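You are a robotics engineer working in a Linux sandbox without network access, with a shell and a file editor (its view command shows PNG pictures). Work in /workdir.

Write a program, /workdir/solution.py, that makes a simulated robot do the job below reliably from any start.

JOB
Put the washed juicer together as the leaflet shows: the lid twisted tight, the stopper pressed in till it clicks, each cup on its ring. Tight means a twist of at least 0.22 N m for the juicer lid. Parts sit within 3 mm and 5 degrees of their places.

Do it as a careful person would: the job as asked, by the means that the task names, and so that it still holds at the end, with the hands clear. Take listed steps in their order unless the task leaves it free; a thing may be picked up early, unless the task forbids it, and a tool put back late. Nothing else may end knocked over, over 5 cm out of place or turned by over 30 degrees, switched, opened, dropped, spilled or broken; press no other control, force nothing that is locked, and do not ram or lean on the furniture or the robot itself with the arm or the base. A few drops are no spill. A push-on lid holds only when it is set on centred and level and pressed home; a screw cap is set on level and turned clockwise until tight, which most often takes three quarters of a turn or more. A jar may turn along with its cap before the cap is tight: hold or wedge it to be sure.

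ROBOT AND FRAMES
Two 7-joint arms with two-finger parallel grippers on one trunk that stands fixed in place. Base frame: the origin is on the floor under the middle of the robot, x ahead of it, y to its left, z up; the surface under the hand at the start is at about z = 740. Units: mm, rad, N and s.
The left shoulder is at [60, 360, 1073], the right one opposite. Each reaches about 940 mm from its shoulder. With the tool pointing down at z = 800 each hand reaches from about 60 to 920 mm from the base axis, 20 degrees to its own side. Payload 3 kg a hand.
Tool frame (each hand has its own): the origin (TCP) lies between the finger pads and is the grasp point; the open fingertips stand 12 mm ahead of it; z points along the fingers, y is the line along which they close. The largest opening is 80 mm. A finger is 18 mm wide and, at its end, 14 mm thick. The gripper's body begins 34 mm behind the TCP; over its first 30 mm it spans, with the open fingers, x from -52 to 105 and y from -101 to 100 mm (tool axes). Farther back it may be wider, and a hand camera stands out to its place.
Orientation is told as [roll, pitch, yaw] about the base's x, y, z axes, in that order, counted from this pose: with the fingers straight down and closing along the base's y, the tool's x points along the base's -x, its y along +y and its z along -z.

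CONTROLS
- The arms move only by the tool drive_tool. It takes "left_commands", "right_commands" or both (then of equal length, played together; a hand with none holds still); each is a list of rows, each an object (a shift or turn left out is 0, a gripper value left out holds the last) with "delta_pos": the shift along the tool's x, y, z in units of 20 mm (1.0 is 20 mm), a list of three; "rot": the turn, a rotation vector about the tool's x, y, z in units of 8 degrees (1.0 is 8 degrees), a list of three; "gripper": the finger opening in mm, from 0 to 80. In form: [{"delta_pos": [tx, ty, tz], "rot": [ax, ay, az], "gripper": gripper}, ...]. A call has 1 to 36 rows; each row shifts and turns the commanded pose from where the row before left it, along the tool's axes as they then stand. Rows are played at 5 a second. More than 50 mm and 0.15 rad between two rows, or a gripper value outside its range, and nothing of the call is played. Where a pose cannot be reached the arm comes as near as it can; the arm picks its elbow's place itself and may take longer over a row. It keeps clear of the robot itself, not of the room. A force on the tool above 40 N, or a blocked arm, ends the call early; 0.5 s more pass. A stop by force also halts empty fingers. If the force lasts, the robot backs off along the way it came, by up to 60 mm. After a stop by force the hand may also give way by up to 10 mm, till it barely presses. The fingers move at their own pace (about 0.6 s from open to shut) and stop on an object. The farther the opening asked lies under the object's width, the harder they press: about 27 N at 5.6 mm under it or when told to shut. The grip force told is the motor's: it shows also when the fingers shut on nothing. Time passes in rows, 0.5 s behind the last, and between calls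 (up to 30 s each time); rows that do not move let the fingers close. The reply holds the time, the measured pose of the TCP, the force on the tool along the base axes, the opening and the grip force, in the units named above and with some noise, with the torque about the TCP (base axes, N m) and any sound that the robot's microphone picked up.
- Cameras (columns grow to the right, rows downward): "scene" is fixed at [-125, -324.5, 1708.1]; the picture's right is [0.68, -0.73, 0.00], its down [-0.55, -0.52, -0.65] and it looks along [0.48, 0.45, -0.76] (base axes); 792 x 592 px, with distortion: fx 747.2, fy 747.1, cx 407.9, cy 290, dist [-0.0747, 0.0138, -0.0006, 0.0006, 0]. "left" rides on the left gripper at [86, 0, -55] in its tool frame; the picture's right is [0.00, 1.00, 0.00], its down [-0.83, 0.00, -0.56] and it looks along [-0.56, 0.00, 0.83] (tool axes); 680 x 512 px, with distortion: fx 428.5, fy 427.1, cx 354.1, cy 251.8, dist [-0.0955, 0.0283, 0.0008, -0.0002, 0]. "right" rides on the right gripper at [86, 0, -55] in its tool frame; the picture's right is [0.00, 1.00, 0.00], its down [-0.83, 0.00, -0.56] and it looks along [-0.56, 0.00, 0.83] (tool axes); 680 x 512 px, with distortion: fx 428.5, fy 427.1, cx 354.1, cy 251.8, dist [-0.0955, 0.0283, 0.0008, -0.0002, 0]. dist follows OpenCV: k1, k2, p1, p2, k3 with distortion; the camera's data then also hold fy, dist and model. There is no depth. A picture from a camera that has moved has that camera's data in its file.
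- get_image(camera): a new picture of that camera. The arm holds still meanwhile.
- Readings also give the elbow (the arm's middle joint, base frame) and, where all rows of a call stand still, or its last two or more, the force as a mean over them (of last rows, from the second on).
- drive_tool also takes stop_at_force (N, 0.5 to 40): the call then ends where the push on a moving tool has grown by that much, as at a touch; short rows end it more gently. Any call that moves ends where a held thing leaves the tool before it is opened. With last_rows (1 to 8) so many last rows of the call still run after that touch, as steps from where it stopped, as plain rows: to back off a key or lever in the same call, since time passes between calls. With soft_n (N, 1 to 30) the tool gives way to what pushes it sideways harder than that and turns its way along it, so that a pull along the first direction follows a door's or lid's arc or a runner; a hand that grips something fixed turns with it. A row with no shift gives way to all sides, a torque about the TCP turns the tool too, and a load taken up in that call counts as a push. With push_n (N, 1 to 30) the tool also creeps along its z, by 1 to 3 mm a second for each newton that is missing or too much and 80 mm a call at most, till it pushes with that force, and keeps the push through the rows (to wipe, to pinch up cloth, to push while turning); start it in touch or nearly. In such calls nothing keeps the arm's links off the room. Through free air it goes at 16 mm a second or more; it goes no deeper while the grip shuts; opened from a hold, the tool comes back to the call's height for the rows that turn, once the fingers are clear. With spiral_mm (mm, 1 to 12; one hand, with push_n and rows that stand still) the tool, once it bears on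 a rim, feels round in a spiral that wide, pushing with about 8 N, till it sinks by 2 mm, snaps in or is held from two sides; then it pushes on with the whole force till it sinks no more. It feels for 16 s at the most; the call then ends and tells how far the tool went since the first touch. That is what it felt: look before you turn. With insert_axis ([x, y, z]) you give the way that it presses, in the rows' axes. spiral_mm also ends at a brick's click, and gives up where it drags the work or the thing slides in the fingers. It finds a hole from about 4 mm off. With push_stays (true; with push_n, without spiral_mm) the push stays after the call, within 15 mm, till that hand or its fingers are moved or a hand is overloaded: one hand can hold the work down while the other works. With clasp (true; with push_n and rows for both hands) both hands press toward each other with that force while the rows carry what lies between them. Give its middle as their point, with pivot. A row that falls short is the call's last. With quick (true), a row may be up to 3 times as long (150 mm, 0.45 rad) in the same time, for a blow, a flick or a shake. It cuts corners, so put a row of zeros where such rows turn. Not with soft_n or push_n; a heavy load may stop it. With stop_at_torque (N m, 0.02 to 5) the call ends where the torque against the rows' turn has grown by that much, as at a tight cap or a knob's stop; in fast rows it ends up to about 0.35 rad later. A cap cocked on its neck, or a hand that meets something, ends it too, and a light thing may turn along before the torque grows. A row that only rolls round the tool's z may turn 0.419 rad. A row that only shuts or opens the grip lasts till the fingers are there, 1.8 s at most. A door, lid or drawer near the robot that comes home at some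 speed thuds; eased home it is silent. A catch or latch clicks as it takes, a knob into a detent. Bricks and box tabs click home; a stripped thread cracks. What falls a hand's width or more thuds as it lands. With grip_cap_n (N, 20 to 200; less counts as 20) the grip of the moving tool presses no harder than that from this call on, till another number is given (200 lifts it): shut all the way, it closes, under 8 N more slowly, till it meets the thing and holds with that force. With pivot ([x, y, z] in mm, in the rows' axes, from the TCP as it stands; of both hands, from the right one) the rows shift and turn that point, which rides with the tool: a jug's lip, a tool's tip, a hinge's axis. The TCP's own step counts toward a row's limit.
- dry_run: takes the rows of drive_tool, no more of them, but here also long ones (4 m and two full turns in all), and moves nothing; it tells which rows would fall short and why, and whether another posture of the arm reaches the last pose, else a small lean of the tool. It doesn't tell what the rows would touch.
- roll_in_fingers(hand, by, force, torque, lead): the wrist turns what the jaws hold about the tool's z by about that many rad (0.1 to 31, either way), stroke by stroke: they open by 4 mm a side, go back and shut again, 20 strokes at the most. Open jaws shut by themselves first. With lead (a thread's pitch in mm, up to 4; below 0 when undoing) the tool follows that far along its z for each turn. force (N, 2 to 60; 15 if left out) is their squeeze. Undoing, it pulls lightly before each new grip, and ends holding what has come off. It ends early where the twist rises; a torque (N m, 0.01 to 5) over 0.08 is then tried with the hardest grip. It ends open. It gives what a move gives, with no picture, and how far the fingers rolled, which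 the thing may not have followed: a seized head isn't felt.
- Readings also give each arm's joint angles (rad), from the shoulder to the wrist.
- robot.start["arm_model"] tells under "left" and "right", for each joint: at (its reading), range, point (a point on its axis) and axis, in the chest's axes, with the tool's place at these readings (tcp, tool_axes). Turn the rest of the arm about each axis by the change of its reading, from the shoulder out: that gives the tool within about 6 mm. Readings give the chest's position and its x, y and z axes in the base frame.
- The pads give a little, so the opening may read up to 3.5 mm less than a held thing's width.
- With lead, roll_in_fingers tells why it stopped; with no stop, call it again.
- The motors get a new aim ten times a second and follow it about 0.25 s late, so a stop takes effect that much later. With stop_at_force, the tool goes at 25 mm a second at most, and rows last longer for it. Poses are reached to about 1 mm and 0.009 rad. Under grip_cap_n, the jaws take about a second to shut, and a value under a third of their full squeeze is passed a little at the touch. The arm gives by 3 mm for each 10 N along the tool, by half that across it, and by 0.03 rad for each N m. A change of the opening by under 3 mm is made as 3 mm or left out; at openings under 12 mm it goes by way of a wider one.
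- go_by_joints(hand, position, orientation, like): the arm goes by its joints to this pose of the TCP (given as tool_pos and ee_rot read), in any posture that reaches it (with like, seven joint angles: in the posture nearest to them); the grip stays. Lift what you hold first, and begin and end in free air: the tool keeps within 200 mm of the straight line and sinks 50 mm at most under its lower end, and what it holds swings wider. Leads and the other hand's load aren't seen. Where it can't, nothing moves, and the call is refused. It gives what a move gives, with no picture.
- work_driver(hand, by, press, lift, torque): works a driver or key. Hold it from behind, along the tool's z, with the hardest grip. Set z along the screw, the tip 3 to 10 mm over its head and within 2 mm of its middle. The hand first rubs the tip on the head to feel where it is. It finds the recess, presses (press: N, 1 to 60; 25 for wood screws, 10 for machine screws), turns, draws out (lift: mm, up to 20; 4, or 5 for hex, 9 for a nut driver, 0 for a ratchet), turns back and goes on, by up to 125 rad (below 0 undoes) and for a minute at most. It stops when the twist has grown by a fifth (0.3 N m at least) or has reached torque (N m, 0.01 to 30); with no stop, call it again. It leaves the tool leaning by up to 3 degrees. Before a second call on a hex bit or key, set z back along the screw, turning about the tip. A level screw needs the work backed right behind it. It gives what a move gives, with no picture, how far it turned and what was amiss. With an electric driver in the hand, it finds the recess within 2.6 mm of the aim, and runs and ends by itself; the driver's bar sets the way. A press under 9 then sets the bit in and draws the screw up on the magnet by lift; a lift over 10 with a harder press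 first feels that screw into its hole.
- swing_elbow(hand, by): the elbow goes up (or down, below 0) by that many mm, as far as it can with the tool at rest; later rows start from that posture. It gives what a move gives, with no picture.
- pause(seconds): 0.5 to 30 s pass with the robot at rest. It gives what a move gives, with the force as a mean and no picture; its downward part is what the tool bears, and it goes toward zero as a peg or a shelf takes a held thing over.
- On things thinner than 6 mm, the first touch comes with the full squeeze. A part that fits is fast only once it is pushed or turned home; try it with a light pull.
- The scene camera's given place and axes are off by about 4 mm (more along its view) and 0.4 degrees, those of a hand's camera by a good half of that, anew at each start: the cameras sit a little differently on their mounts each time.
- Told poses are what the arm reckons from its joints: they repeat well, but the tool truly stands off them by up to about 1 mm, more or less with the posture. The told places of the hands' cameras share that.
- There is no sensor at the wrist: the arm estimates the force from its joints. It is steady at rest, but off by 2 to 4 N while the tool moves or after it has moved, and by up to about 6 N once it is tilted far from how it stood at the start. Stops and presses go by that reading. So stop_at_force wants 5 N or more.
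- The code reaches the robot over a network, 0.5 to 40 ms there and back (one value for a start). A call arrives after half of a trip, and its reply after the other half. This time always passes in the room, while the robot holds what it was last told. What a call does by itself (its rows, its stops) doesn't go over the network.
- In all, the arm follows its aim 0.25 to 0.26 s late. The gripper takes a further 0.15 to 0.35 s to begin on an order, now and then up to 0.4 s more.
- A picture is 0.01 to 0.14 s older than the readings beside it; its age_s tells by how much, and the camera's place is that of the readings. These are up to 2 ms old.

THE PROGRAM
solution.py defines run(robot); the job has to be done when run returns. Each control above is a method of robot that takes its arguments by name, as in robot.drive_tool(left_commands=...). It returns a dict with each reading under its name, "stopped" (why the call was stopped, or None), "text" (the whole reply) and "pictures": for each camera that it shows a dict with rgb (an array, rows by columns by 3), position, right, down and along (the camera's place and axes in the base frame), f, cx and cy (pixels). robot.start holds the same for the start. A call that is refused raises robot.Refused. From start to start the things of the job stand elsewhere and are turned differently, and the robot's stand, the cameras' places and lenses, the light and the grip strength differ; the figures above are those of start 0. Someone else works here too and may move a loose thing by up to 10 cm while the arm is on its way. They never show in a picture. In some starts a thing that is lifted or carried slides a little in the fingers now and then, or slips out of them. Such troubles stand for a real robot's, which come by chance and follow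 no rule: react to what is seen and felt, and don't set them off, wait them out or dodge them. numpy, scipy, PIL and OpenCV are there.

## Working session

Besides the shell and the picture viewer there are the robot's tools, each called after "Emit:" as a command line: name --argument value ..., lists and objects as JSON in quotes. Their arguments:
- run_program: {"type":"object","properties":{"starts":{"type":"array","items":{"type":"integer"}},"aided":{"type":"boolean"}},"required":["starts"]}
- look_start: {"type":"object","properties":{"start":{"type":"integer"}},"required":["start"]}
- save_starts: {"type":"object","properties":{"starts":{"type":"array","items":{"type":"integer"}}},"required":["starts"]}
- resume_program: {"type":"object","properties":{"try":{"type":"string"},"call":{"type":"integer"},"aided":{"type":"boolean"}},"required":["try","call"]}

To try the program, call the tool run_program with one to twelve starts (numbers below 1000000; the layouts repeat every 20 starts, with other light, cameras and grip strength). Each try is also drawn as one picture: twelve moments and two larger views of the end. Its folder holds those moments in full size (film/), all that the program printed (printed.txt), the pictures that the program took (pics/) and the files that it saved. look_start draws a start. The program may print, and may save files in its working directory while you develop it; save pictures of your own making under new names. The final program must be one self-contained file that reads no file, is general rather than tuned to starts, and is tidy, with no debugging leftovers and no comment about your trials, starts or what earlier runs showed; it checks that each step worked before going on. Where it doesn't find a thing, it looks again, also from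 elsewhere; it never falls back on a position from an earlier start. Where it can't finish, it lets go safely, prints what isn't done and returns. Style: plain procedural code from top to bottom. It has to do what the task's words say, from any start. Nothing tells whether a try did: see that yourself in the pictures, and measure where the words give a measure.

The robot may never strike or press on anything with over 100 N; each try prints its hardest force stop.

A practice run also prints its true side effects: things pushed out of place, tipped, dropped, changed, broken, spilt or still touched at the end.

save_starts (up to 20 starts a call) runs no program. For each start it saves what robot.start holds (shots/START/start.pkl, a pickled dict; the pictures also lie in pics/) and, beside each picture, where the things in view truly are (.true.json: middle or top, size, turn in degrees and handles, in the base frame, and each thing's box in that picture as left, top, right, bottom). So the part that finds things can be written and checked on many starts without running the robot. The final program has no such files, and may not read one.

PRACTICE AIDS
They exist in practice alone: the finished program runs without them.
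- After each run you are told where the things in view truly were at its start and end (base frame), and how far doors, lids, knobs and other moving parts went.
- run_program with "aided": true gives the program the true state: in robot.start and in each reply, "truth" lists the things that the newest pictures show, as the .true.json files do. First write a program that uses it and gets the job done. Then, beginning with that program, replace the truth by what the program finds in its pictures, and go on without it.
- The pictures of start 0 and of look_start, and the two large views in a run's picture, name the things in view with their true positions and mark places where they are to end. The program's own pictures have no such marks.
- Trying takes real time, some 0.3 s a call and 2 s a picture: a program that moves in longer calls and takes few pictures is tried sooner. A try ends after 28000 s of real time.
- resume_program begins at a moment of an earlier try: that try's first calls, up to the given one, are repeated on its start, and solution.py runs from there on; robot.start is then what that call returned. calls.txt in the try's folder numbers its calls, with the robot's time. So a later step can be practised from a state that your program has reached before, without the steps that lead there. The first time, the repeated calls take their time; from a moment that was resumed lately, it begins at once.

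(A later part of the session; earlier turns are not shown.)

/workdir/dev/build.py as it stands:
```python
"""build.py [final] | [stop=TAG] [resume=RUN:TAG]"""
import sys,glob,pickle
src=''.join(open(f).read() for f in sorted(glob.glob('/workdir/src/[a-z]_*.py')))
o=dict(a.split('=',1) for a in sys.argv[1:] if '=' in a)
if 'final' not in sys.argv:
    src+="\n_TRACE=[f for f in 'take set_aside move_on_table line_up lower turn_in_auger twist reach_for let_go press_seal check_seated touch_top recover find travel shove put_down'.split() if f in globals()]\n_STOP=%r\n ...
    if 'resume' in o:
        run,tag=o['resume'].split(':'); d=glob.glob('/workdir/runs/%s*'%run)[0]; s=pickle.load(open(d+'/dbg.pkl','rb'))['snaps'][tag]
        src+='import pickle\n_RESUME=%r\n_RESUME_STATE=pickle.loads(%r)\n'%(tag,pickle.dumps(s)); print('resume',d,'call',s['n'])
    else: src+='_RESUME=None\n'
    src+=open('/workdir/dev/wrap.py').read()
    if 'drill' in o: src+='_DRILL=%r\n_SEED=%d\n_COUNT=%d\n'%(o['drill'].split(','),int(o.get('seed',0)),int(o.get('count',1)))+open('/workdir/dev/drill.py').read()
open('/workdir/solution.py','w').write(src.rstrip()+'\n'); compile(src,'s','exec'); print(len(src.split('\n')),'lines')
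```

Emit:
run_program --starts '[214,216,200,201,202,203]' --aided false

```text
start 214: the program ran to its end; ended at 1073 s after 863 calls; force stops 0; side effects: none; picture: runs/037_start214/film.png
truly, at the start (base frame, mm): juicer motor middle [596.0, -10.0, 803.0], turned -92.0 degrees; juicer bowl middle [688.0, 264.0, 765.0], turned -82.0 degrees; shaft seal middle [702.0, 88.0, 746.0], turned -89.0 degrees; sweeper cage middle [444.0, 267.0, 767.0], turned 85.0 degrees; juice strainer middle [476.0, 390.0, 772.0], turned -35.0 degrees; juicer auger middle [443.0, -148.0, 777.0], turned -7.0 degrees; feed hopper middle [772.0, -332.0, 762.0], turned -25.0 degrees; food pusher middle [419.0, -298.0, 784.0], turned 115.0 degrees; pulp gate middle [526.0, 159.0, 756.0], turned -98.0 degrees; juice cup middle [842.0, 354.0, 778.0], turned 23.0 degrees; pulp cup middle [553.0, -392.0, 778.0], turned -152.0 degrees; juicer lid middle [613.0, -253.0, 787.0], turned -136.0 degrees; spout stopper middle [558.0, 199.0, 752.0], turned -15.0 degrees; juicer leaflet middle [899.0, 25.0, 873.0], turned -92.0 degrees; stopper block middle [485.0, 0.0, 749.0], turned -90.0 degrees
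truly, at the end (base frame, mm): juicer motor middle [596.0, -10.0, 803.0], turned -92.0 degrees; juicer bowl middle [592.0, -6.0, 860.0], turned -92.0 degrees; sweeper cage middle [596.0, -8.0, 866.0], turned 141.0 degrees; juice strainer middle [597.0, -7.0, 871.0], turned 87.0 degrees; juicer auger middle [596.0, -10.0, 885.0], turned -26.0 degrees; feed hopper middle [596.0, -9.0, 980.0], turned 3.0 degrees; food pusher middle [596.0, -9.0, 972.0], turned 118.0 degrees; pulp gate middle [593.0, -91.0, 864.0], turned -92.0 degrees; juice cup middle [600.0, 90.0, 785.0], turned 7.0 degrees; pulp cup middle [593.0, -111.0, 785.0], turned -8.0 degrees; juicer lid middle [596.0, -9.0, 922.0], turned 42.0 degrees; spout stopper middle [600.0, 80.0, 865.0], turned -1.0 degrees
Trouble: the pusher is not where it was
Trouble: the pulp cup is not in the right hand
The juicer is put together.

start 216: the program ran to its end; ended at 683 s after 564 calls; force stops 0; side effects: none; picture: runs/037_start216/film.png
truly, at the start (base frame, mm): juicer motor middle [605.0, 7.0, 803.0], turned -93.0 degrees; juicer bowl middle [638.0, 302.0, 765.0], turned -93.0 degrees; shaft seal middle [733.0, -19.0, 746.0], turned 0.0 degrees; sweeper cage middle [479.0, 252.0, 767.0], turned -151.0 degrees; juice strainer middle [777.0, 427.0, 772.0], turned 17.0 degrees; juicer auger middle [430.0, -142.0, 777.0], turned 84.0 degrees; feed hopper middle [840.0, -284.0, 762.0], turned 9.0 degrees; food pusher middle [471.0, -244.0, 784.0], turned -120.0 degrees; pulp gate middle [410.0, 35.0, 756.0], turned -29.0 degrees; juice cup middle [460.0, 366.0, 778.0], turned 104.0 degrees; pulp cup middle [433.0, -391.0, 778.0], turned -161.0 degrees; juicer lid middle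 [631.0, -228.0, 787.0], turned -4.0 degrees; spout stopper middle [472.0, 71.0, 752.0], turned 122.0 degrees; stopper block middle [485.0, 0.0, 749.0], turned -90.0 degrees
truly, at the end (base frame, mm): juicer motor middle [605.0, 7.0, 803.0], turned -93.0 degrees; juicer bowl middle [600.0, 9.0, 860.0], turned -94.0 degrees; sweeper cage middle [603.0, 7.0, 866.0], turned 161.0 degrees; juice strainer middle [604.0, 8.0, 871.0], turned 44.0 degrees; juicer auger middle [605.0, 6.0, 885.0], turned 82.0 degrees; feed hopper middle [603.0, 7.0, 980.0], turned 82.0 degrees; food pusher middle [603.0, 6.0, 972.0], turned -124.0 degrees; pulp gate middle [598.0, -75.0, 864.0], turned -93.0 degrees; juice cup middle [609.0, 107.0, 785.0], turned -170.0 degrees; pulp cup middle [600.0, -94.0, 785.0], turned 91.0 degrees; juicer lid middle [604.0, 6.0, 922.0], turned 173.0 degrees; spout stopper middle [610.0, 95.0, 865.0], turned 102.0 degrees
The juicer is put together.

start 200: the program ran to its end; ended at 689 s after 561 calls; force stops 0; side effects: none; picture: runs/037_start200/film.png
truly, at the start (base frame, mm): juicer motor middle [520.0, 150.0, 803.0], turned -90.0 degrees; juicer bowl middle [694.0, 478.0, 765.0], turned -77.0 degrees; shaft seal middle [557.0, 485.0, 746.0], turned 69.0 degrees; sweeper cage middle [352.0, 377.0, 767.0], turned 120.0 degrees; juice strainer middle [473.0, 375.0, 772.0], turned 1.0 degrees; juicer auger middle [301.0, 121.0, 777.0], turned 107.0 degrees; feed hopper middle [742.0, -275.0, 762.0], turned 156.0 degrees; food pusher middle [378.0, -80.0, 784.0], turned -86.0 degrees; pulp gate middle [559.0, 338.0, 756.0], turned -96.0 degrees; juice cup middle [608.0, 638.0, 778.0], turned -71.0 degrees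; pulp cup middle [446.0, -225.0, 778.0], turned 95.0 degrees; juicer lid middle [516.0, -89.0, 787.0], turned 98.0 degrees; spout stopper middle [348.0, -168.0, 752.0], turned -92.0 degrees; stopper block middle [385.0, 150.0, 749.0], turned -90.0 degrees; juicer leaflet middle [787.0, 120.0, 873.0], turned -95.0 degrees
truly, at the end (base frame, mm): juicer motor middle [520.0, 150.0, 803.0], turned -90.0 degrees; juicer bowl middle [516.0, 154.0, 860.0], turned -90.0 degrees; sweeper cage middle [520.0, 150.0, 866.0], turned -178.0 degrees; juice strainer middle [520.0, 151.0, 871.0], turned 61.0 degrees; juicer auger middle [520.0, 150.0, 885.0], turned 93.0 degrees; feed hopper middle [519.0, 150.0, 981.0], turned 157.0 degrees; food pusher middle [519.0, 150.0, 972.0], turned -85.0 degrees; pulp gate middle [519.0, 69.0, 864.0], turned -90.0 degrees; juice cup middle [520.0, 250.0, 785.0], turned 79.0 degrees; pulp cup middle [521.0, 50.0, 785.0], turned 32.0 degrees; juicer lid middle [519.0, 151.0, 923.0], turned -78.0 degrees; spout stopper middle [519.0, 239.0, 865.0], turned 168.0 degrees
The juicer is put together.

start 201: the program ran to its end; ended at 762 s after 612 calls; force stops 0; side effects: none; picture: runs/037_start201/film.png
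truly, at the start (base frame, mm): juicer motor middle [536.0, 108.0, 803.0], turned -98.0 degrees; juicer bowl middle [690.0, 415.0, 765.0], turned -118.0 degrees; shaft seal middle [336.0, -111.0, 746.0], turned 107.0 degrees; sweeper cage middle [341.0, 234.0, 767.0], turned -150.0 degrees; juice strainer middle [450.0, 390.0, 772.0], turned -52.0 degrees; juicer auger middle [302.0, 119.0, 777.0], turned 89.0 degrees; feed hopper middle [498.0, -328.0, 762.0], turned -68.0 degrees; food pusher middle [308.0, 36.0, 784.0], turned 18.0 degrees; pulp gate middle [468.0, 292.0, 756.0], turned 54.0 degrees; juice cup middle [449.0, 518.0, 778.0], turned -92.0 degrees; pulp cup middle [463.0, -203.0, 778.0], turned -43.0 degrees; juicer lid middle [612.0, -135.0, 787.0], turned 104.0 degrees; spout stopper middle [374.0, -253.0, 752.0], turned 101.0 degrees; juicer leaflet middle [802.0, 22.0, 873.0], turned -90.0 degrees; stopper block middle [385.0, 100.0, 749.0], turned -90.0 degrees
truly, at the end (base frame, mm): juicer motor middle [536.0, 108.0, 803.0], turned -98.0 degrees; juicer bowl middle [532.0, 112.0, 860.0], turned -100.0 degrees; sweeper cage middle [535.0, 108.0, 866.0], turned 156.0 degrees; juice strainer middle [535.0, 108.0, 871.0], turned -16.0 degrees; juicer auger middle [536.0, 108.0, 885.0], turned 81.0 degrees; feed hopper middle [536.0, 109.0, 980.0], turned -136.0 degrees; food pusher middle [535.0, 109.0, 971.0], turned 9.0 degrees; pulp gate middle [521.0, 28.0, 864.0], turned -99.0 degrees; juice cup middle [551.0, 207.0, 785.0], turned 35.0 degrees; pulp cup middle [522.0, 10.0, 785.0], turned -111.0 degrees; juicer lid middle [535.0, 108.0, 922.0], turned -86.0 degrees; spout stopper middle [550.0, 195.0, 865.0], turned 31.0 degrees
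Trouble: the lid is not where it was
The juicer is put together.

start 202: the program ran to its end; ended at 761 s after 605 calls; force stops 0; side effects: none; picture: runs/037_start202/film.png
truly, at the start (base frame, mm): juicer motor middle [661.0, 61.0, 803.0], turned -88.0 degrees; juicer bowl middle [713.0, 341.0, 765.0], turned -68.0 degrees; shaft seal middle [776.0, 51.0, 746.0], turned 7.0 degrees; sweeper cage middle [507.0, 174.0, 767.0], turned -168.0 degrees; juice strainer middle [529.0, 413.0, 772.0], turned 52.0 degrees; juicer auger middle [491.0, -35.0, 777.0], turned -101.0 degrees; feed hopper middle [749.0, -386.0, 762.0], turned 112.0 degrees; food pusher middle [521.0, -369.0, 784.0], turned 93.0 degrees; pulp gate middle [561.0, -33.0, 756.0], turned 149.0 degrees; juice cup middle [716.0, 512.0, 778.0], turned 43.0 degrees; pulp cup middle [598.0, -304.0, 778.0], turned 178.0 degrees; juicer lid middle [661.0, -165.0, 787.0], turned -105.0 degrees; spout stopper middle [529.0, -175.0, 752.0], turned -39.0 degrees; stopper block middle [535.0, 50.0, 749.0], turned -90.0 degrees; juicer leaflet middle [939.0, 87.0, 873.0], turned -85.0 degrees
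truly, at the end (base frame, mm): juicer motor middle [661.0, 61.0, 803.0], turned -88.0 degrees; juicer bowl middle [657.0, 65.0, 860.0], turned -89.0 degrees; sweeper cage middle [661.0, 61.0, 866.0], turned 177.0 degrees; juice strainer middle [662.0, 61.0, 871.0], turned 85.0 degrees; juicer auger middle [661.0, 61.0, 885.0], turned -96.0 degrees; feed hopper middle [661.0, 62.0, 980.0], turned 174.0 degrees; food pusher middle [661.0, 62.0, 972.0], turned 125.0 degrees; pulp gate middle [664.0, -20.0, 864.0], turned 91.0 degrees; juice cup middle [658.0, 161.0, 785.0], turned -150.0 degrees; pulp cup middle [665.0, -40.0, 785.0], turned 46.0 degrees; juicer lid middle [661.0, 62.0, 922.0], turned 76.0 degrees; spout stopper middle [659.0, 150.0, 865.0], turned -113.0 degrees
Trouble: the seal is not where it was
The juicer is put together.

start 203: the program ran to its end; ended at 747 s after 605 calls; force stops 0; side effects: none; picture: runs/037_start203/film.png
truly, at the start (base frame, mm): juicer motor middle [518.0, 47.0, 803.0], turned -88.0 degrees; juicer bowl middle [594.0, 347.0, 765.0], turned -85.0 degrees; shaft seal middle [317.0, 69.0, 746.0], turned -78.0 degrees; sweeper cage middle [412.0, 297.0, 767.0], turned -90.0 degrees; juice strainer middle [455.0, 407.0, 772.0], turned 174.0 degrees; juicer auger middle [476.0, -349.0, 777.0], turned -97.0 degrees; feed hopper middle [642.0, -343.0, 762.0], turned -63.0 degrees; food pusher middle [480.0, -261.0, 784.0], turned 22.0 degrees; pulp gate middle [741.0, -212.0, 756.0], turned 28.0 degrees; juice cup middle [563.0, 513.0, 778.0], turned 70.0 degrees; pulp cup middle [606.0, -157.0, 778.0], turned -52.0 degrees; juicer lid middle [333.0, -154.0, 787.0], turned 96.0 degrees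; spout stopper middle [625.0, 106.0, 752.0], turned 138.0 degrees; juicer leaflet middle [806.0, 56.0, 873.0], turned -91.0 degrees; stopper block middle [385.0, 50.0, 749.0], turned -90.0 degrees
truly, at the end (base frame, mm): juicer motor middle [518.0, 47.0, 803.0], turned -88.0 degrees; juicer bowl middle [513.0, 51.0, 860.0], turned -88.0 degrees; sweeper cage middle [517.0, 48.0, 866.0], turned -148.0 degrees; juice strainer middle [518.0, 49.0, 871.0], turned 116.0 degrees; juicer auger middle [518.0, 47.0, 885.0], turned -93.0 degrees; feed hopper middle [517.0, 48.0, 980.0], turned -105.0 degrees; food pusher middle [517.0, 48.0, 971.0], turned 23.0 degrees; pulp gate middle [520.0, -34.0, 864.0], turned 92.0 degrees; juice cup middle [515.0, 147.0, 785.0], turned -168.0 degrees; pulp cup middle [521.0, -53.0, 785.0], turned -80.0 degrees; juicer lid middle [517.0, 48.0, 922.0], turned -83.0 degrees; spout stopper middle [514.0, 136.0, 865.0], turned -172.0 degrees
Trouble: the seal is not where it was
The juicer is put together.
```

View /workdir/runs/037_start214/film.png

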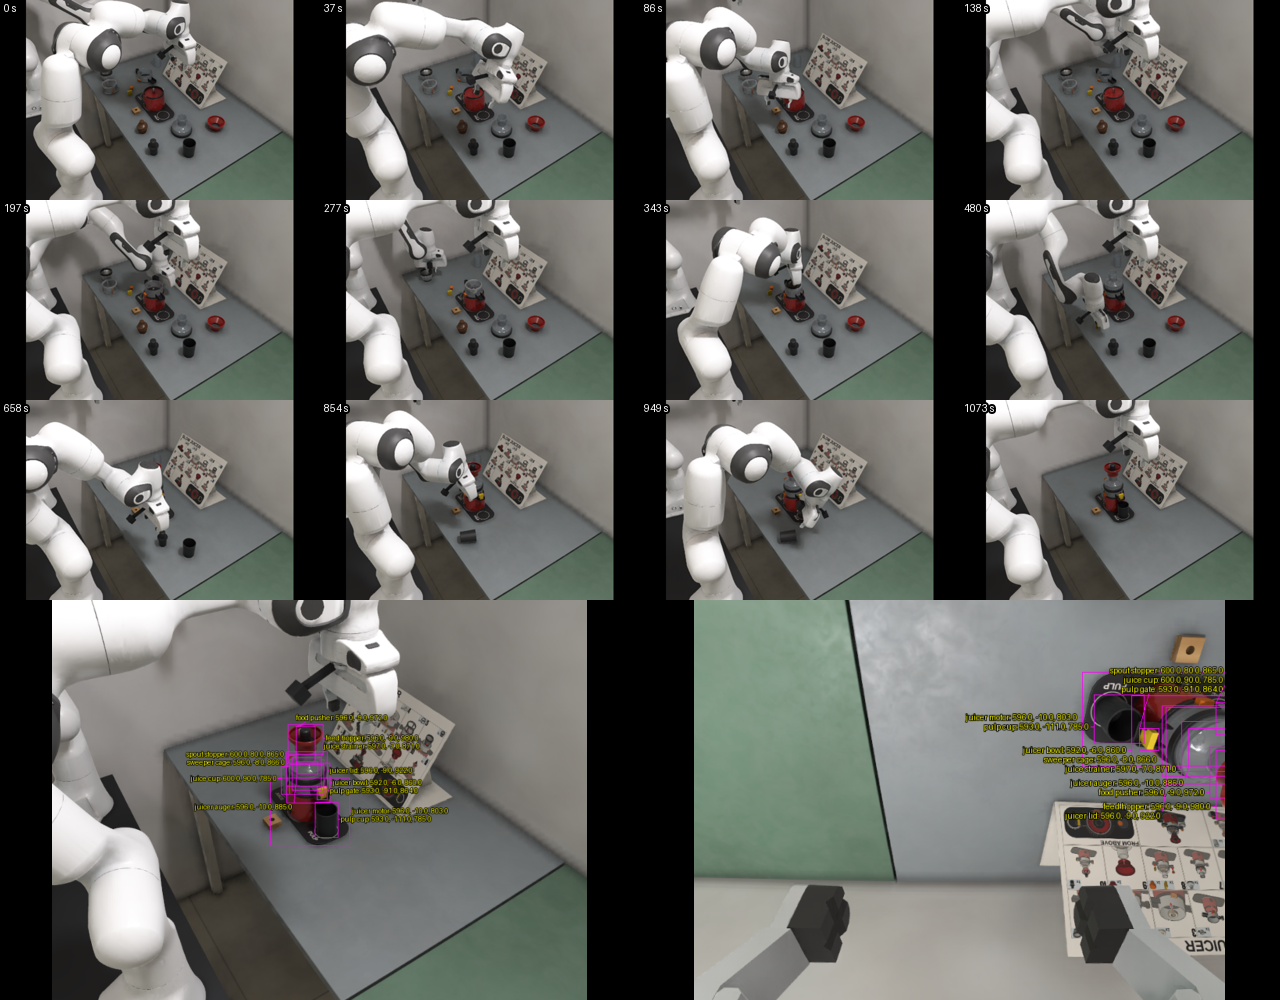

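```bash
cd /workdir && cp solution.py solution_037.py && ls runs/037_start214 && cat runs/037_start214/printed.txt && tail -5 runs/037_start214/calls.txt && cat dev/wrap.py && cat dev/stats.py && cat dev/tries.py
```

```text
calls.txt
film
film.png
pics
printed.txt
solution.py
Trouble: the pusher is not where it was
Trouble: the pulp cup is not in the right hand
The juicer is put together.
859 1066.7 s drive_tool
860 1068.6 s drive_tool
861 1070.6 s drive_tool
862 1071.9 s drive_tool
863 1073.2 s drive_tool


# ================= development wrapper
import pickle as _pk, copy as _cp, time as _tm, traceback as _tb
_FULL={'motor':'juicer motor','leaflet':'juicer leaflet','block':'stopper block','hopper':'feed hopper','bowl':'juicer bowl','seal':'shaft seal','gate':'pulp gate','stopper':'spout stopper','auger':'juicer auger','cage':'sweeper cage','strainer':'juice strainer','lid':'juicer lid','pulp cup':'pulp cup','pusher':'food pusher','juice cup':'juice cup'}
_D=dict(T={},n=0,looks=[],log=open('log.txt','w'),snaps={})
def _L(*a): print('%4d %6.1f'%(_D['n'],state['readings'].get('time',0)),*a,file=_D['log'],flush=True)
def _snap(): return _cp.deepcopy(dict(where=where,held=held,mount=mount,state={k:v for k,v in state.items() if k not in('robot','readings')}))
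def _act(control,**k):
    _D['n']+=1
    r=_act0(control,**k)
    for t in r.get('truth') or []: _D['T'][t['name']]=dict(t,n=_D['n'])
    if control=='get_image':
        h=k['camera']; p=r['pictures'][h]
        _D['looks'].append(dict(n=_D['n'],hand=h,pose=pose_of(h),opening=reading(h,'grip_width'),pic={a:b for a,b in p.items() if a!='rgb'},truth=r.get('truth'),other=pose_of(OTHER[h]),**_snap()))
    else:
        ex=' | '.join(l for l in r['text'].split('\n') if not l.startswith(('time','left_','right_','chest','left joints','right joints','truth')))
        for h in HANDS:
            if h+'_commands' in k or k.get('hand')==h:
                p=pose_of(h); _L('     .',h[0],len(k.get(h+'_commands',[])),p[:3].round(1).tolist(),(p[3:]/DEG).round(1).tolist(),'F',r[h+'_ft_force'],'Tz',r[h+'_wrist_torque'][2],'w',r[h+'_grip_width'],r[h+'_finger_force'],'el',round(np.linalg.norm(r[h+'_elbow']-posture(h,p)[2])),'ey',round(r[h+'_elbow'][1]),'q13',np.round(r[h+'_joint angles'][0:3:2],2).tolist(),'J' if control=='go_by_joints' else '',ex[:150])
    return r
_act0=act; act=_act
def in_reach(hand,poses):
    _D['n']+=1; rows=[row for row in rows_through(hand, poses, 150, 0.5) if row]; t=state['robot'].dry_run(**{hand+'_commands':rows[:36]})['text']
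    if 'fall short' in t: _L('   dry run refused',hand,poses[-1].round(1).tolist(),t[:200].replace('\n',' '))
    return 'fall short' not in t
def _true(name,place):
    t=_D['T'].get(_FULL.get(name))
    if not t or place is None: return ''
    c=carry(place,np.array([-2.7,-3.3,0] if name=='bowl' else [0,0,0.])+SHAPES[name]['height']/2*UP); per=SHAPES[name]['period']
    return 'ERR %s yaw %.1f truetilt %s age %d'%((c-t['centre']).round(1).tolist(),wrap(yaw_of(place)-t['yaw']*DEG,per)/DEG if per else 0,t['tilt'],_D['n']-t['n'])
_best_fit0=best_fit
def best_fit(view,name,place,spreads,pivot=None):
    r=_best_fit0(view,name,place,spreads,pivot)
    _L('   fit',name,'q %.2f'%r[0],'moved',(r[1]-place)[:3,3].round(1).tolist(),'yaw %.1f'%(wrap(yaw_of(r[1])-yaw_of(place))/DEG),'tilt %.1f'%(tilt_of(r[1])/DEG),_true(name,r[1]))
    return r
_search0=search
def search(views,name,*a):
    r=_search0(views,name,*a); _L('   search',name,'q %.2f'%r[0],None if r[1] is None else r[1][:2,3].round(1).tolist(),_true(name,r[1])); return r
_search_fallen0=search_fallen
def search_fallen(views,name,spots):
    t=_tm.process_time(); r=_search_fallen0(views,name,spots); _L('   fallen',name,'q %.2f'%r[0],None if r[1] is None else 'tilt %.0f'%(tilt_of(r[1])/DEG),_true(name,r[1]),'spots',[s[:2].round().tolist() for s in spots],'cpu %.0f'%(_tm.process_time()-t)); return r
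def _trace(fn):
    f=globals()[fn]
    def g(*a,**k):
        _L(fn,*[x for x in a if isinstance(x,(str,tuple))])
        try: return f(*a,**k)
        except Trouble as e:
            if not hasattr(e,'told'):
                e.told=1; _L('!!!',fn,e); _D.setdefault('msgs',[]).append(str(e))
                if 'to be seen' in str(e) and _D['msgs'].count(str(e))>1: print('Trouble twice:',e); raise SystemExit
            raise
    g.__name__=fn; globals()[fn]=g
for _f in _TRACE: _trace(_f)
_persist0=persist
def _save(): _pk.dump(dict(looks=_D['looks'],snaps=_D['snaps']),open('dbg.pkl','wb'))
def persist(step,*a):
    tag=' '.join([step.__name__,*a])
    if _D.get('skip'):
        if tag!=_D['skip']: return True
        _D['skip']=None; s=_RESUME_STATE; where.update(s['where']); held.update(s['held']); mount.update(s['mount']); state.update(s['state']); state.setdefault('blocked',[])
        if 'left_tool_pos' not in state['readings']: act('pause',seconds=0.5)
    if tag==_STOP: raise SystemExit
    _D['snaps'][tag]=dict(_snap(),n=_D['n']); _L('=====',tag,'cpu %.0f'%_tm.process_time())
    r=_persist0(step,*a); _save(); return r
_run0=run
def run(robot):
    _D['skip']=_RESUME; _D['n']=_RESUME_STATE['n'] if _RESUME else 0
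    try: _run0(robot)
    except SystemExit: print('stopped at',_STOP)
    except Exception: print(_tb.format_exc()[-900:])
    finally: _save()
    print('calls',_D['n'],'looks',len(_D['looks']),'cpu %.0f'%_tm.process_time())
"""fit qualities and errors by context and part"""
import sys,glob,re,collections,numpy as np
S=collections.defaultdict(list)
for pat in sys.argv[1:]:
  for f in sorted(glob.glob('/workdir/runs/%s*/log.txt'%pat)):
    ctx='';k=0
    for l in open(f):
        w=l.split()
        if len(w)>2 and w[2] in('line_up','reach_for','check_seated','set_aside','find','let_go'): ctx=w[2];k=0
        m=re.search(r'fit ([a-z ]+) q (\S+) moved \[(.*?)\] yaw (\S+) tilt (\S+) ERR \[(.*?)\] yaw (\S+) truetilt (\S+) age (\d+)',l)
        if m:
            k+=1
            if int(m[9])==0: S[(ctx+(str(min(k,2)) if ctx=='reach_for' else ''),m[1])].append((float(m[2]),*eval(m[6]),float(m[5])-float(m[8]),f.split('/')[-2]+':'+w[0]))
for key in sorted(S):
    if key[0] in('find','let_go','set_aside'): continue
    a=np.array([r[:5] for r in S[key]]); e=np.linalg.norm(a[:,1:4]-np.median(a[:,1:4],0),axis=1)
    print('%-13s %-10s n %3d q min %.2f p10 %.2f med %.2f | err med %s p90 %.1f max %.1f %s | dtilt max %.1f'%(*key,len(a),a[:,0].min(),np.percentile(a[:,0],10),np.median(a[:,0]),np.median(a[:,1:4],0).round(1),np.percentile(e,90),e.max(),S[key][e.argmax()][5],abs(a[:,4]).max()))
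import sys,glob,re
for pat in sys.argv[1:]:
  for d in sorted(glob.glob('/workdir/runs/%s*'%pat)):
    out=[];cur=None
    for l in open(d+'/log.txt'):
        w=l.split()
        if len(w)>3 and w[2]=='lower': cur=[' '.join(w[4:]),0]; out.append(cur)
        elif len(w)>2 and w[2]=='line_up' and cur: cur[1]+=1
        elif len(w)>2 and w[2] in('let_go','!!!'): cur=None
    print(d[-11:],' '.join('%s:%d'%(n[:5],k) for n,k in out if k>1),'| n',len(out))
```

```bash
cd /workdir && python dev/build.py && ls pics | head -40
```

```text
1904 lines
a.png
all.png
leaf.png
leafall.png
m.png
m0.png
m1.png
m2.png
m3.png
```

Emit:
run_program --starts '[204,205,206,207,208,209,210,211]' --aided true

```text
start 204: the program ran to its end; ended at 854 s after 679 calls; force stops 0; side effects: none; picture: runs/038_start204/film.png
truly, at the start (base frame, mm): juicer motor middle [557.0, 13.0, 803.0], turned -91.0 degrees; juicer bowl middle [644.0, 291.0, 765.0], turned -80.0 degrees; shaft seal middle [343.0, -13.0, 746.0], turned -55.0 degrees; sweeper cage middle [499.0, 254.0, 767.0], turned 69.0 degrees; juice strainer middle [479.0, 406.0, 772.0], turned 130.0 degrees; juicer auger middle [413.0, -139.0, 777.0], turned -95.0 degrees; feed hopper middle [624.0, -441.0, 762.0], turned -54.0 degrees; food pusher middle [415.0, -221.0, 784.0], turned -75.0 degrees; pulp gate middle [441.0, 125.0, 756.0], turned 94.0 degrees; juice cup middle [792.0, 436.0, 778.0], turned 165.0 degrees; pulp cup middle [450.0, -375.0, 778.0], turned 176.0 degrees; juicer lid middle [592.0, -271.0, 787.0], turned 84.0 degrees; spout stopper middle [595.0, -171.0, 752.0], turned 141.0 degrees; stopper block middle [435.0, 0.0, 749.0], turned -90.0 degrees; juicer leaflet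 middle [832.0, -55.0, 873.0], turned -78.0 degrees
truly, at the end (base frame, mm): juicer motor middle [557.0, 13.0, 803.0], turned -91.0 degrees; juicer bowl middle [553.0, 16.0, 860.0], turned -91.0 degrees; sweeper cage middle [556.0, 14.0, 866.0], turned 22.0 degrees; juice strainer middle [556.0, 13.0, 871.0], turned 83.0 degrees; juicer auger middle [557.0, 13.0, 885.0], turned -94.0 degrees; feed hopper middle [556.0, 13.0, 980.0], turned -55.0 degrees; food pusher middle [556.0, 13.0, 972.0], turned -76.0 degrees; pulp gate middle [554.0, -68.0, 864.0], turned -93.0 degrees; juice cup middle [558.0, 112.0, 785.0], turned -16.0 degrees; pulp cup middle [556.0, -87.0, 785.0], turned 101.0 degrees; juicer lid middle [556.0, 13.0, 922.0], turned -97.0 degrees; spout stopper middle [558.0, 102.0, 865.0], turned -69.0 degrees
Trouble: the seal is not in the left hand
Trouble: the seal is not in the left hand
Trouble: the seal is not where it was
The juicer is put together.
calls 679 looks 98 cpu 117

start 205: the program ran to its end; ended at 808 s after 660 calls; force stops 0; side effects: none; picture: runs/038_start205/film.png
truly, at the start (base frame, mm): juicer motor middle [626.0, -21.0, 803.0], turned -90.0 degrees; juicer bowl middle [716.0, 300.0, 765.0], turned -112.0 degrees; shaft seal middle [411.0, 142.0, 746.0], turned 143.0 degrees; sweeper cage middle [558.0, 257.0, 767.0], turned 99.0 degrees; juice strainer middle [500.0, 452.0, 772.0], turned -91.0 degrees; juicer auger middle [406.0, -13.0, 777.0], turned -141.0 degrees; feed hopper middle [618.0, -442.0, 762.0], turned 71.0 degrees; food pusher middle [392.0, -216.0, 784.0], turned -176.0 degrees; pulp gate middle [725.0, -9.0, 756.0], turned 26.0 degrees; juice cup middle [430.0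, 265.0, 778.0], turned -53.0 degrees; pulp cup middle [536.0, -318.0, 778.0], turned 12.0 degrees; juicer lid middle [663.0, -264.0, 787.0], turned 80.0 degrees; spout stopper middle [474.0, 134.0, 752.0], turned 65.0 degrees; stopper block middle [485.0, 0.0, 749.0], turned -90.0 degrees; juicer leaflet middle [886.0, -73.0, 873.0], turned -83.0 degrees
truly, at the end (base frame, mm): juicer motor middle [626.0, -21.0, 803.0], turned -90.0 degrees; juicer bowl middle [622.0, -18.0, 860.0], turned -89.0 degrees; sweeper cage middle [625.0, -21.0, 866.0], turned 131.0 degrees; juice strainer middle [625.0, -21.0, 871.0], turned -136.0 degrees; juicer auger middle [625.0, -22.0, 885.0], turned -153.0 degrees; feed hopper middle [625.0, -21.0, 980.0], turned 67.0 degrees; food pusher middle [625.0, -21.0, 971.0], turned -173.0 degrees; pulp gate middle [627.0, -103.0, 864.0], turned 90.0 degrees; juice cup middle [625.0, 79.0, 785.0], turned 22.0 degrees; pulp cup middle [626.0, -121.0, 785.0], turned -48.0 degrees; juicer lid middle [625.0, -21.0, 922.0], turned -99.0 degrees; spout stopper middle [624.0, 67.0, 865.0], turned 98.0 degrees
Trouble: the auger does not sit right
Trouble: the hopper is not in the right hand
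The juicer is put together.
calls 660 looks 96 cpu 112

start 206: the program ran to its end; ended at 736 s after 579 calls; force stops 0; side effects: none; picture: runs/038_start206/film.png
truly, at the start (base frame, mm): juicer motor middle [528.0, -15.0, 803.0], turned -89.0 degrees; juicer bowl middle [575.0, 342.0, 765.0], turned -94.0 degrees; shaft seal middle [311.0, 233.0, 746.0], turned -86.0 degrees; sweeper cage middle [348.0, 129.0, 767.0], turned 160.0 degrees; juice strainer middle [398.0, 384.0, 772.0], turned 111.0 degrees; juicer auger middle [387.0, -130.0, 777.0], turned 84.0 degrees; feed hopper middle [459.0, -422.0, 762.0], turned 94.0 degrees; food pusher middle [375.0, -231.0, 784.0], turned -73.0 degrees; pulp gate middle [630.0, -99.0, 756.0], turned -168.0 degrees; juice cup middle [608.0, 499.0, 778.0], turned -8.0 degrees; pulp cup middle [480.0, -236.0, 778.0], turned -57.0 degrees; juicer lid middle [597.0, -266.0, 787.0], turned 83.0 degrees; spout stopper middle [290.0, 2.0, 752.0], turned -96.0 degrees; stopper block middle [385.0, 0.0, 749.0], turned -90.0 degrees; juicer leaflet middle [772.0, 40.0, 873.0], turned -94.0 degrees
truly, at the end (base frame, mm): juicer motor middle [528.0, -15.0, 803.0], turned -89.0 degrees; juicer bowl middle [524.0, -12.0, 860.0], turned -90.0 degrees; sweeper cage middle [527.0, -15.0, 866.0], turned 146.0 degrees; juice strainer middle [527.0, -15.0, 871.0], turned 170.0 degrees; juicer auger middle [528.0, -15.0, 885.0], turned 86.0 degrees; feed hopper middle [528.0, -15.0, 980.0], turned 156.0 degrees; food pusher middle [528.0, -15.0, 971.0], turned -57.0 degrees; pulp gate middle [527.0, -97.0, 864.0], turned -91.0 degrees; juice cup middle [527.0, 85.0, 785.0], turned 128.0 degrees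; pulp cup middle [529.0, -116.0, 785.0], turned -132.0 degrees; juicer lid middle [528.0, -15.0, 922.0], turned -97.0 degrees; spout stopper middle [528.0, 74.0, 865.0], turned 56.0 degrees
The juicer is put together.
calls 579 looks 86 cpu 110

start 207: the program ran to its end; ended at 813 s after 664 calls; force stops 1, the hardest at 40 N; side effects: none; picture: runs/038_start207/film.png
truly, at the start (base frame, mm): juicer motor middle [512.0, 45.0, 803.0], turned -92.0 degrees; juicer bowl middle [597.0, 325.0, 765.0], turned -112.0 degrees; shaft seal middle [334.0, -54.0, 746.0], turned -166.0 degrees; sweeper cage middle [343.0, 191.0, 767.0], turned -141.0 degrees; juice strainer middle [447.0, 358.0, 772.0], turned 84.0 degrees; juicer auger middle [320.0, -417.0, 777.0], turned 59.0 degrees; feed hopper middle [616.0, -390.0, 762.0], turned 175.0 degrees; food pusher middle [464.0, -340.0, 784.0], turned -124.0 degrees; pulp gate middle [388.0, -14.0, 756.0], turned 179.0 degrees; juice cup middle [418.0, 493.0, 778.0], turned 52.0 degrees; pulp cup middle [426.0, -224.0, 778.0], turned -53.0 degrees; juicer lid middle [555.0, -222.0, 787.0], turned 88.0 degrees; spout stopper middle [624.0, 18.0, 752.0], turned 166.0 degrees; juicer leaflet middle [768.0, -74.0, 873.0], turned -92.0 degrees; stopper block middle [385.0, 50.0, 749.0], turned -90.0 degrees
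truly, at the end (base frame, mm): juicer motor middle [512.0, 45.0, 803.0], turned -92.0 degrees; juicer bowl middle [508.0, 48.0, 860.0], turned -94.0 degrees; sweeper cage middle [511.0, 45.0, 866.0], turned 169.0 degrees; juice strainer middle [511.0, 46.0, 871.0], turned 35.0 degrees; juicer auger middle [512.0, 44.0, 885.0], turned -29.0 degrees; feed hopper middle [511.0, 45.0, 980.0], turned -114.0 degrees; food pusher middle [511.0, 45.0, 971.0], turned -126.0 degrees; pulp gate middle [506.0, -37.0, 864.0], turned 84.0 degrees; juice cup middle [515.0, 145.0, 785.0], turned -175.0 degrees; pulp cup middle [508.0, -55.0, 785.0], turned -131.0 degrees; juicer lid middle [511.0, 45.0, 922.0], turned -95.0 degrees; spout stopper middle [518.0, 133.0, 865.0], turned 135.0 degrees
Trouble: the seal is not in the left hand
The juicer is put together.
calls 664 looks 99 cpu 118

start 208: the program ran to its end; ended at 715 s after 558 calls; force stops 0; side effects: none; picture: runs/038_start208/film.png
truly, at the start (base frame, mm): juicer motor middle [655.0, 97.0, 803.0], turned -88.0 degrees; juicer bowl middle [821.0, 394.0, 765.0], turned 0.0 degrees; shaft seal middle [479.0, 172.0, 746.0], turned -111.0 degrees; sweeper cage middle [538.0, 336.0, 767.0], turned -156.0 degrees; juice strainer middle [409.0, 536.0, 772.0], turned 94.0 degrees; juicer auger middle [489.0, -51.0, 777.0], turned 144.0 degrees; feed hopper middle [671.0, -340.0, 762.0], turned -155.0 degrees; food pusher middle [531.0, -148.0, 784.0], turned -12.0 degrees; pulp gate middle [415.0, 186.0, 756.0], turned -77.0 degrees; juice cup middle [542.0, 490.0, 778.0], turned 154.0 degrees; pulp cup middle [512.0, -338.0, 778.0], turned 75.0 degrees; juicer lid middle [653.0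, -164.0, 787.0], turned 78.0 degrees; spout stopper middle [539.0, 43.0, 752.0], turned -1.0 degrees; stopper block middle [485.0, 100.0, 749.0], turned -90.0 degrees; juicer leaflet middle [906.0, 41.0, 873.0], turned -84.0 degrees
truly, at the end (base frame, mm): juicer motor middle [655.0, 97.0, 803.0], turned -88.0 degrees; juicer bowl middle [651.0, 100.0, 860.0], turned -88.0 degrees; sweeper cage middle [655.0, 98.0, 866.0], turned 177.0 degrees; juice strainer middle [655.0, 99.0, 871.0], turned 36.0 degrees; juicer auger middle [655.0, 97.0, 885.0], turned 149.0 degrees; feed hopper middle [654.0, 98.0, 980.0], turned -154.0 degrees; food pusher middle [654.0, 98.0, 971.0], turned -10.0 degrees; pulp gate middle [657.0, 16.0, 864.0], turned -88.0 degrees; juice cup middle [653.0, 197.0, 785.0], turned -85.0 degrees; pulp cup middle [658.0, -2.0, 785.0], turned 2.0 degrees; juicer lid middle [655.0, 98.0, 922.0], turned -99.0 degrees; spout stopper middle [652.0, 186.0, 865.0], turned -120.0 degrees
The juicer is put together.
calls 558 looks 82 cpu 109

start 209: the program ran to its end; ended at 764 s after 611 calls; force stops 0; side effects: none; picture: runs/038_start209/film.png
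truly, at the start (base frame, mm): juicer motor middle [697.0, 72.0, 803.0], turned -76.0 degrees; juicer bowl middle [831.0, 360.0, 765.0], turned 114.0 degrees; shaft seal middle [468.0, 16.0, 746.0], turned -164.0 degrees; sweeper cage middle [568.0, 375.0, 767.0], turned 175.0 degrees; juice strainer middle [459.0, 152.0, 772.0], turned -151.0 degrees; juicer auger middle [536.0, -112.0, 777.0], turned -163.0 degrees; feed hopper middle [861.0, -346.0, 762.0], turned 118.0 degrees; food pusher middle [504.0, -245.0, 784.0], turned 131.0 degrees; pulp gate middle [545.0, 207.0, 756.0], turned 97.0 degrees; juice cup middle [644.0, 495.0, 778.0], turned 156.0 degrees; pulp cup middle [608.0, -332.0, 778.0], turned 34.0 degrees; juicer lid middle [678.0, -171.0, 787.0], turned 2.0 degrees; spout stopper middle [662.0, 264.0, 752.0], turned 1.0 degrees; stopper block middle [535.0, 50.0, 749.0], turned -90.0 degrees
truly, at the end (base frame, mm): juicer motor middle [697.0, 72.0, 803.0], turned -76.0 degrees; juicer bowl middle [692.0, 74.0, 860.0], turned -76.0 degrees; sweeper cage middle [696.0, 73.0, 866.0], turned -141.0 degrees; juice strainer middle [697.0, 73.0, 871.0], turned -80.0 degrees; juicer auger middle [697.0, 72.0, 885.0], turned -142.0 degrees; feed hopper middle [696.0, 73.0, 980.0], turned 178.0 degrees; food pusher middle [696.0, 73.0, 971.0], turned 145.0 degrees; pulp gate middle [716.0, -7.0, 864.0], turned 104.0 degrees; juice cup middle [672.0, 169.0, 785.0], turned -54.0 degrees; pulp cup middle [721.0, -25.0, 785.0], turned -102.0 degrees; juicer lid middle [697.0, 73.0, 922.0], turned -165.0 degrees; spout stopper middle [676.0, 159.0, 865.0], turned 1.0 degrees
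Trouble: the auger is not where it was
The juicer is put together.
calls 611 looks 88 cpu 112

start 210: the program ran to its end; ended at 802 s after 631 calls; force stops 0; side effects: none; picture: runs/038_start210/film.png
truly, at the start (base frame, mm): juicer motor middle [530.0, 7.0, 803.0], turned -89.0 degrees; juicer bowl middle [573.0, 289.0, 765.0], turned -87.0 degrees; shaft seal middle [311.0, 32.0, 746.0], turned 117.0 degrees; sweeper cage middle [337.0, 246.0, 767.0], turned 93.0 degrees; juice strainer middle [342.0, 380.0, 772.0], turned 44.0 degrees; juicer auger middle [348.0, -95.0, 777.0], turned 61.0 degrees; feed hopper middle [369.0, -196.0, 762.0], turned 178.0 degrees; food pusher middle [496.0, -426.0, 784.0], turned 33.0 degrees; pulp gate middle [636.0, 6.0, 756.0], turned -37.0 degrees; juice cup middle [527.0, 469.0, 778.0], turned -78.0 degrees; pulp cup middle [387.0, -446.0, 778.0], turned -82.0 degrees; juicer lid middle [514.0, -277.0, 787.0], turned 153.0 degrees; spout stopper middle [347.0, 85.0, 752.0], turned -12.0 degrees; juicer leaflet middle [767.0, 21.0, 873.0], turned -91.0 degrees; stopper block middle [385.0, 0.0, 749.0], turned -90.0 degrees
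truly, at the end (base frame, mm): juicer motor middle [530.0, 7.0, 803.0], turned -89.0 degrees; juicer bowl middle [525.0, 10.0, 860.0], turned -90.0 degrees; sweeper cage middle [528.0, 7.0, 866.0], turned 47.0 degrees; juice strainer middle [529.0, 8.0, 871.0], turned -16.0 degrees; juicer auger middle [530.0, 7.0, 885.0], turned 34.0 degrees; feed hopper middle [528.0, 6.0, 980.0], turned -135.0 degrees; food pusher middle [528.0, 6.0, 972.0], turned 94.0 degrees; pulp gate middle [529.0, -75.0, 864.0], turned 90.0 degrees; juice cup middle [527.0, 107.0, 785.0], turned 42.0 degrees; pulp cup middle [532.0, -93.0, 785.0], turned 159.0 degrees; juicer lid middle [529.0, 7.0, 922.0], turned -26.0 degrees; spout stopper middle [528.0, 95.0, 865.0], turned 123.0 degrees
Trouble: the auger is not where it was
The juicer is put together.
calls 631 looks 90 cpu 115

start 211: the program ran to its end; ended at 766 s after 607 calls; force stops 0; side effects: none; picture: runs/038_start211/film.png
truly, at the start (base frame, mm): juicer motor middle [568.0, 36.0, 803.0], turned -91.0 degrees; juicer bowl middle [581.0, 318.0, 765.0], turned -72.0 degrees; shaft seal middle [372.0, 114.0, 746.0], turned 92.0 degrees; sweeper cage middle [394.0, 245.0, 767.0], turned -93.0 degrees; juice strainer middle [377.0, 491.0, 772.0], turned -93.0 degrees; juicer auger middle [370.0, -207.0, 777.0], turned 86.0 degrees; feed hopper middle [678.0, -345.0, 762.0], turned 167.0 degrees; food pusher middle [466.0, -180.0, 784.0], turned 32.0 degrees; pulp gate middle [665.0, 122.0, 756.0], turned -126.0 degrees; juice cup middle [496.0, 518.0, 778.0], turned 13.0 degrees; pulp cup middle [497.0, -353.0, 778.0], turned 30.0 degrees; juicer lid middle [619.0, -187.0, 787.0],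 turned -101.0 degrees; spout stopper middle [411.0, -32.0, 752.0], turned -171.0 degrees; juicer leaflet middle [813.0, 125.0, 873.0], turned -84.0 degrees; stopper block middle [435.0, 50.0, 749.0], turned -90.0 degrees
truly, at the end (base frame, mm): juicer motor middle [568.0, 36.0, 803.0], turned -91.0 degrees; juicer bowl middle [563.0, 39.0, 860.0], turned -92.0 degrees; sweeper cage middle [567.0, 36.0, 866.0], turned -139.0 degrees; juice strainer middle [567.0, 36.0, 871.0], turned -171.0 degrees; juicer auger middle [567.0, 36.0, 885.0], turned 87.0 degrees; feed hopper middle [567.0, 36.0, 980.0], turned -149.0 degrees; food pusher middle [567.0, 36.0, 972.0], turned 31.0 degrees; pulp gate middle [564.0, -46.0, 864.0], turned -93.0 degrees; juice cup middle [570.0, 135.0, 785.0], turned 147.0 degrees; pulp cup middle [565.0, -64.0, 785.0], turned -45.0 degrees; juicer lid middle [567.0, 36.0, 922.0], turned 77.0 degrees; spout stopper middle [570.0, 125.0, 865.0], turned -142.0 degrees
Trouble: something is in the way to the bowl
Trouble: the bowl is not where it was
The juicer is put together.
calls 607 looks 89 cpu 121
```

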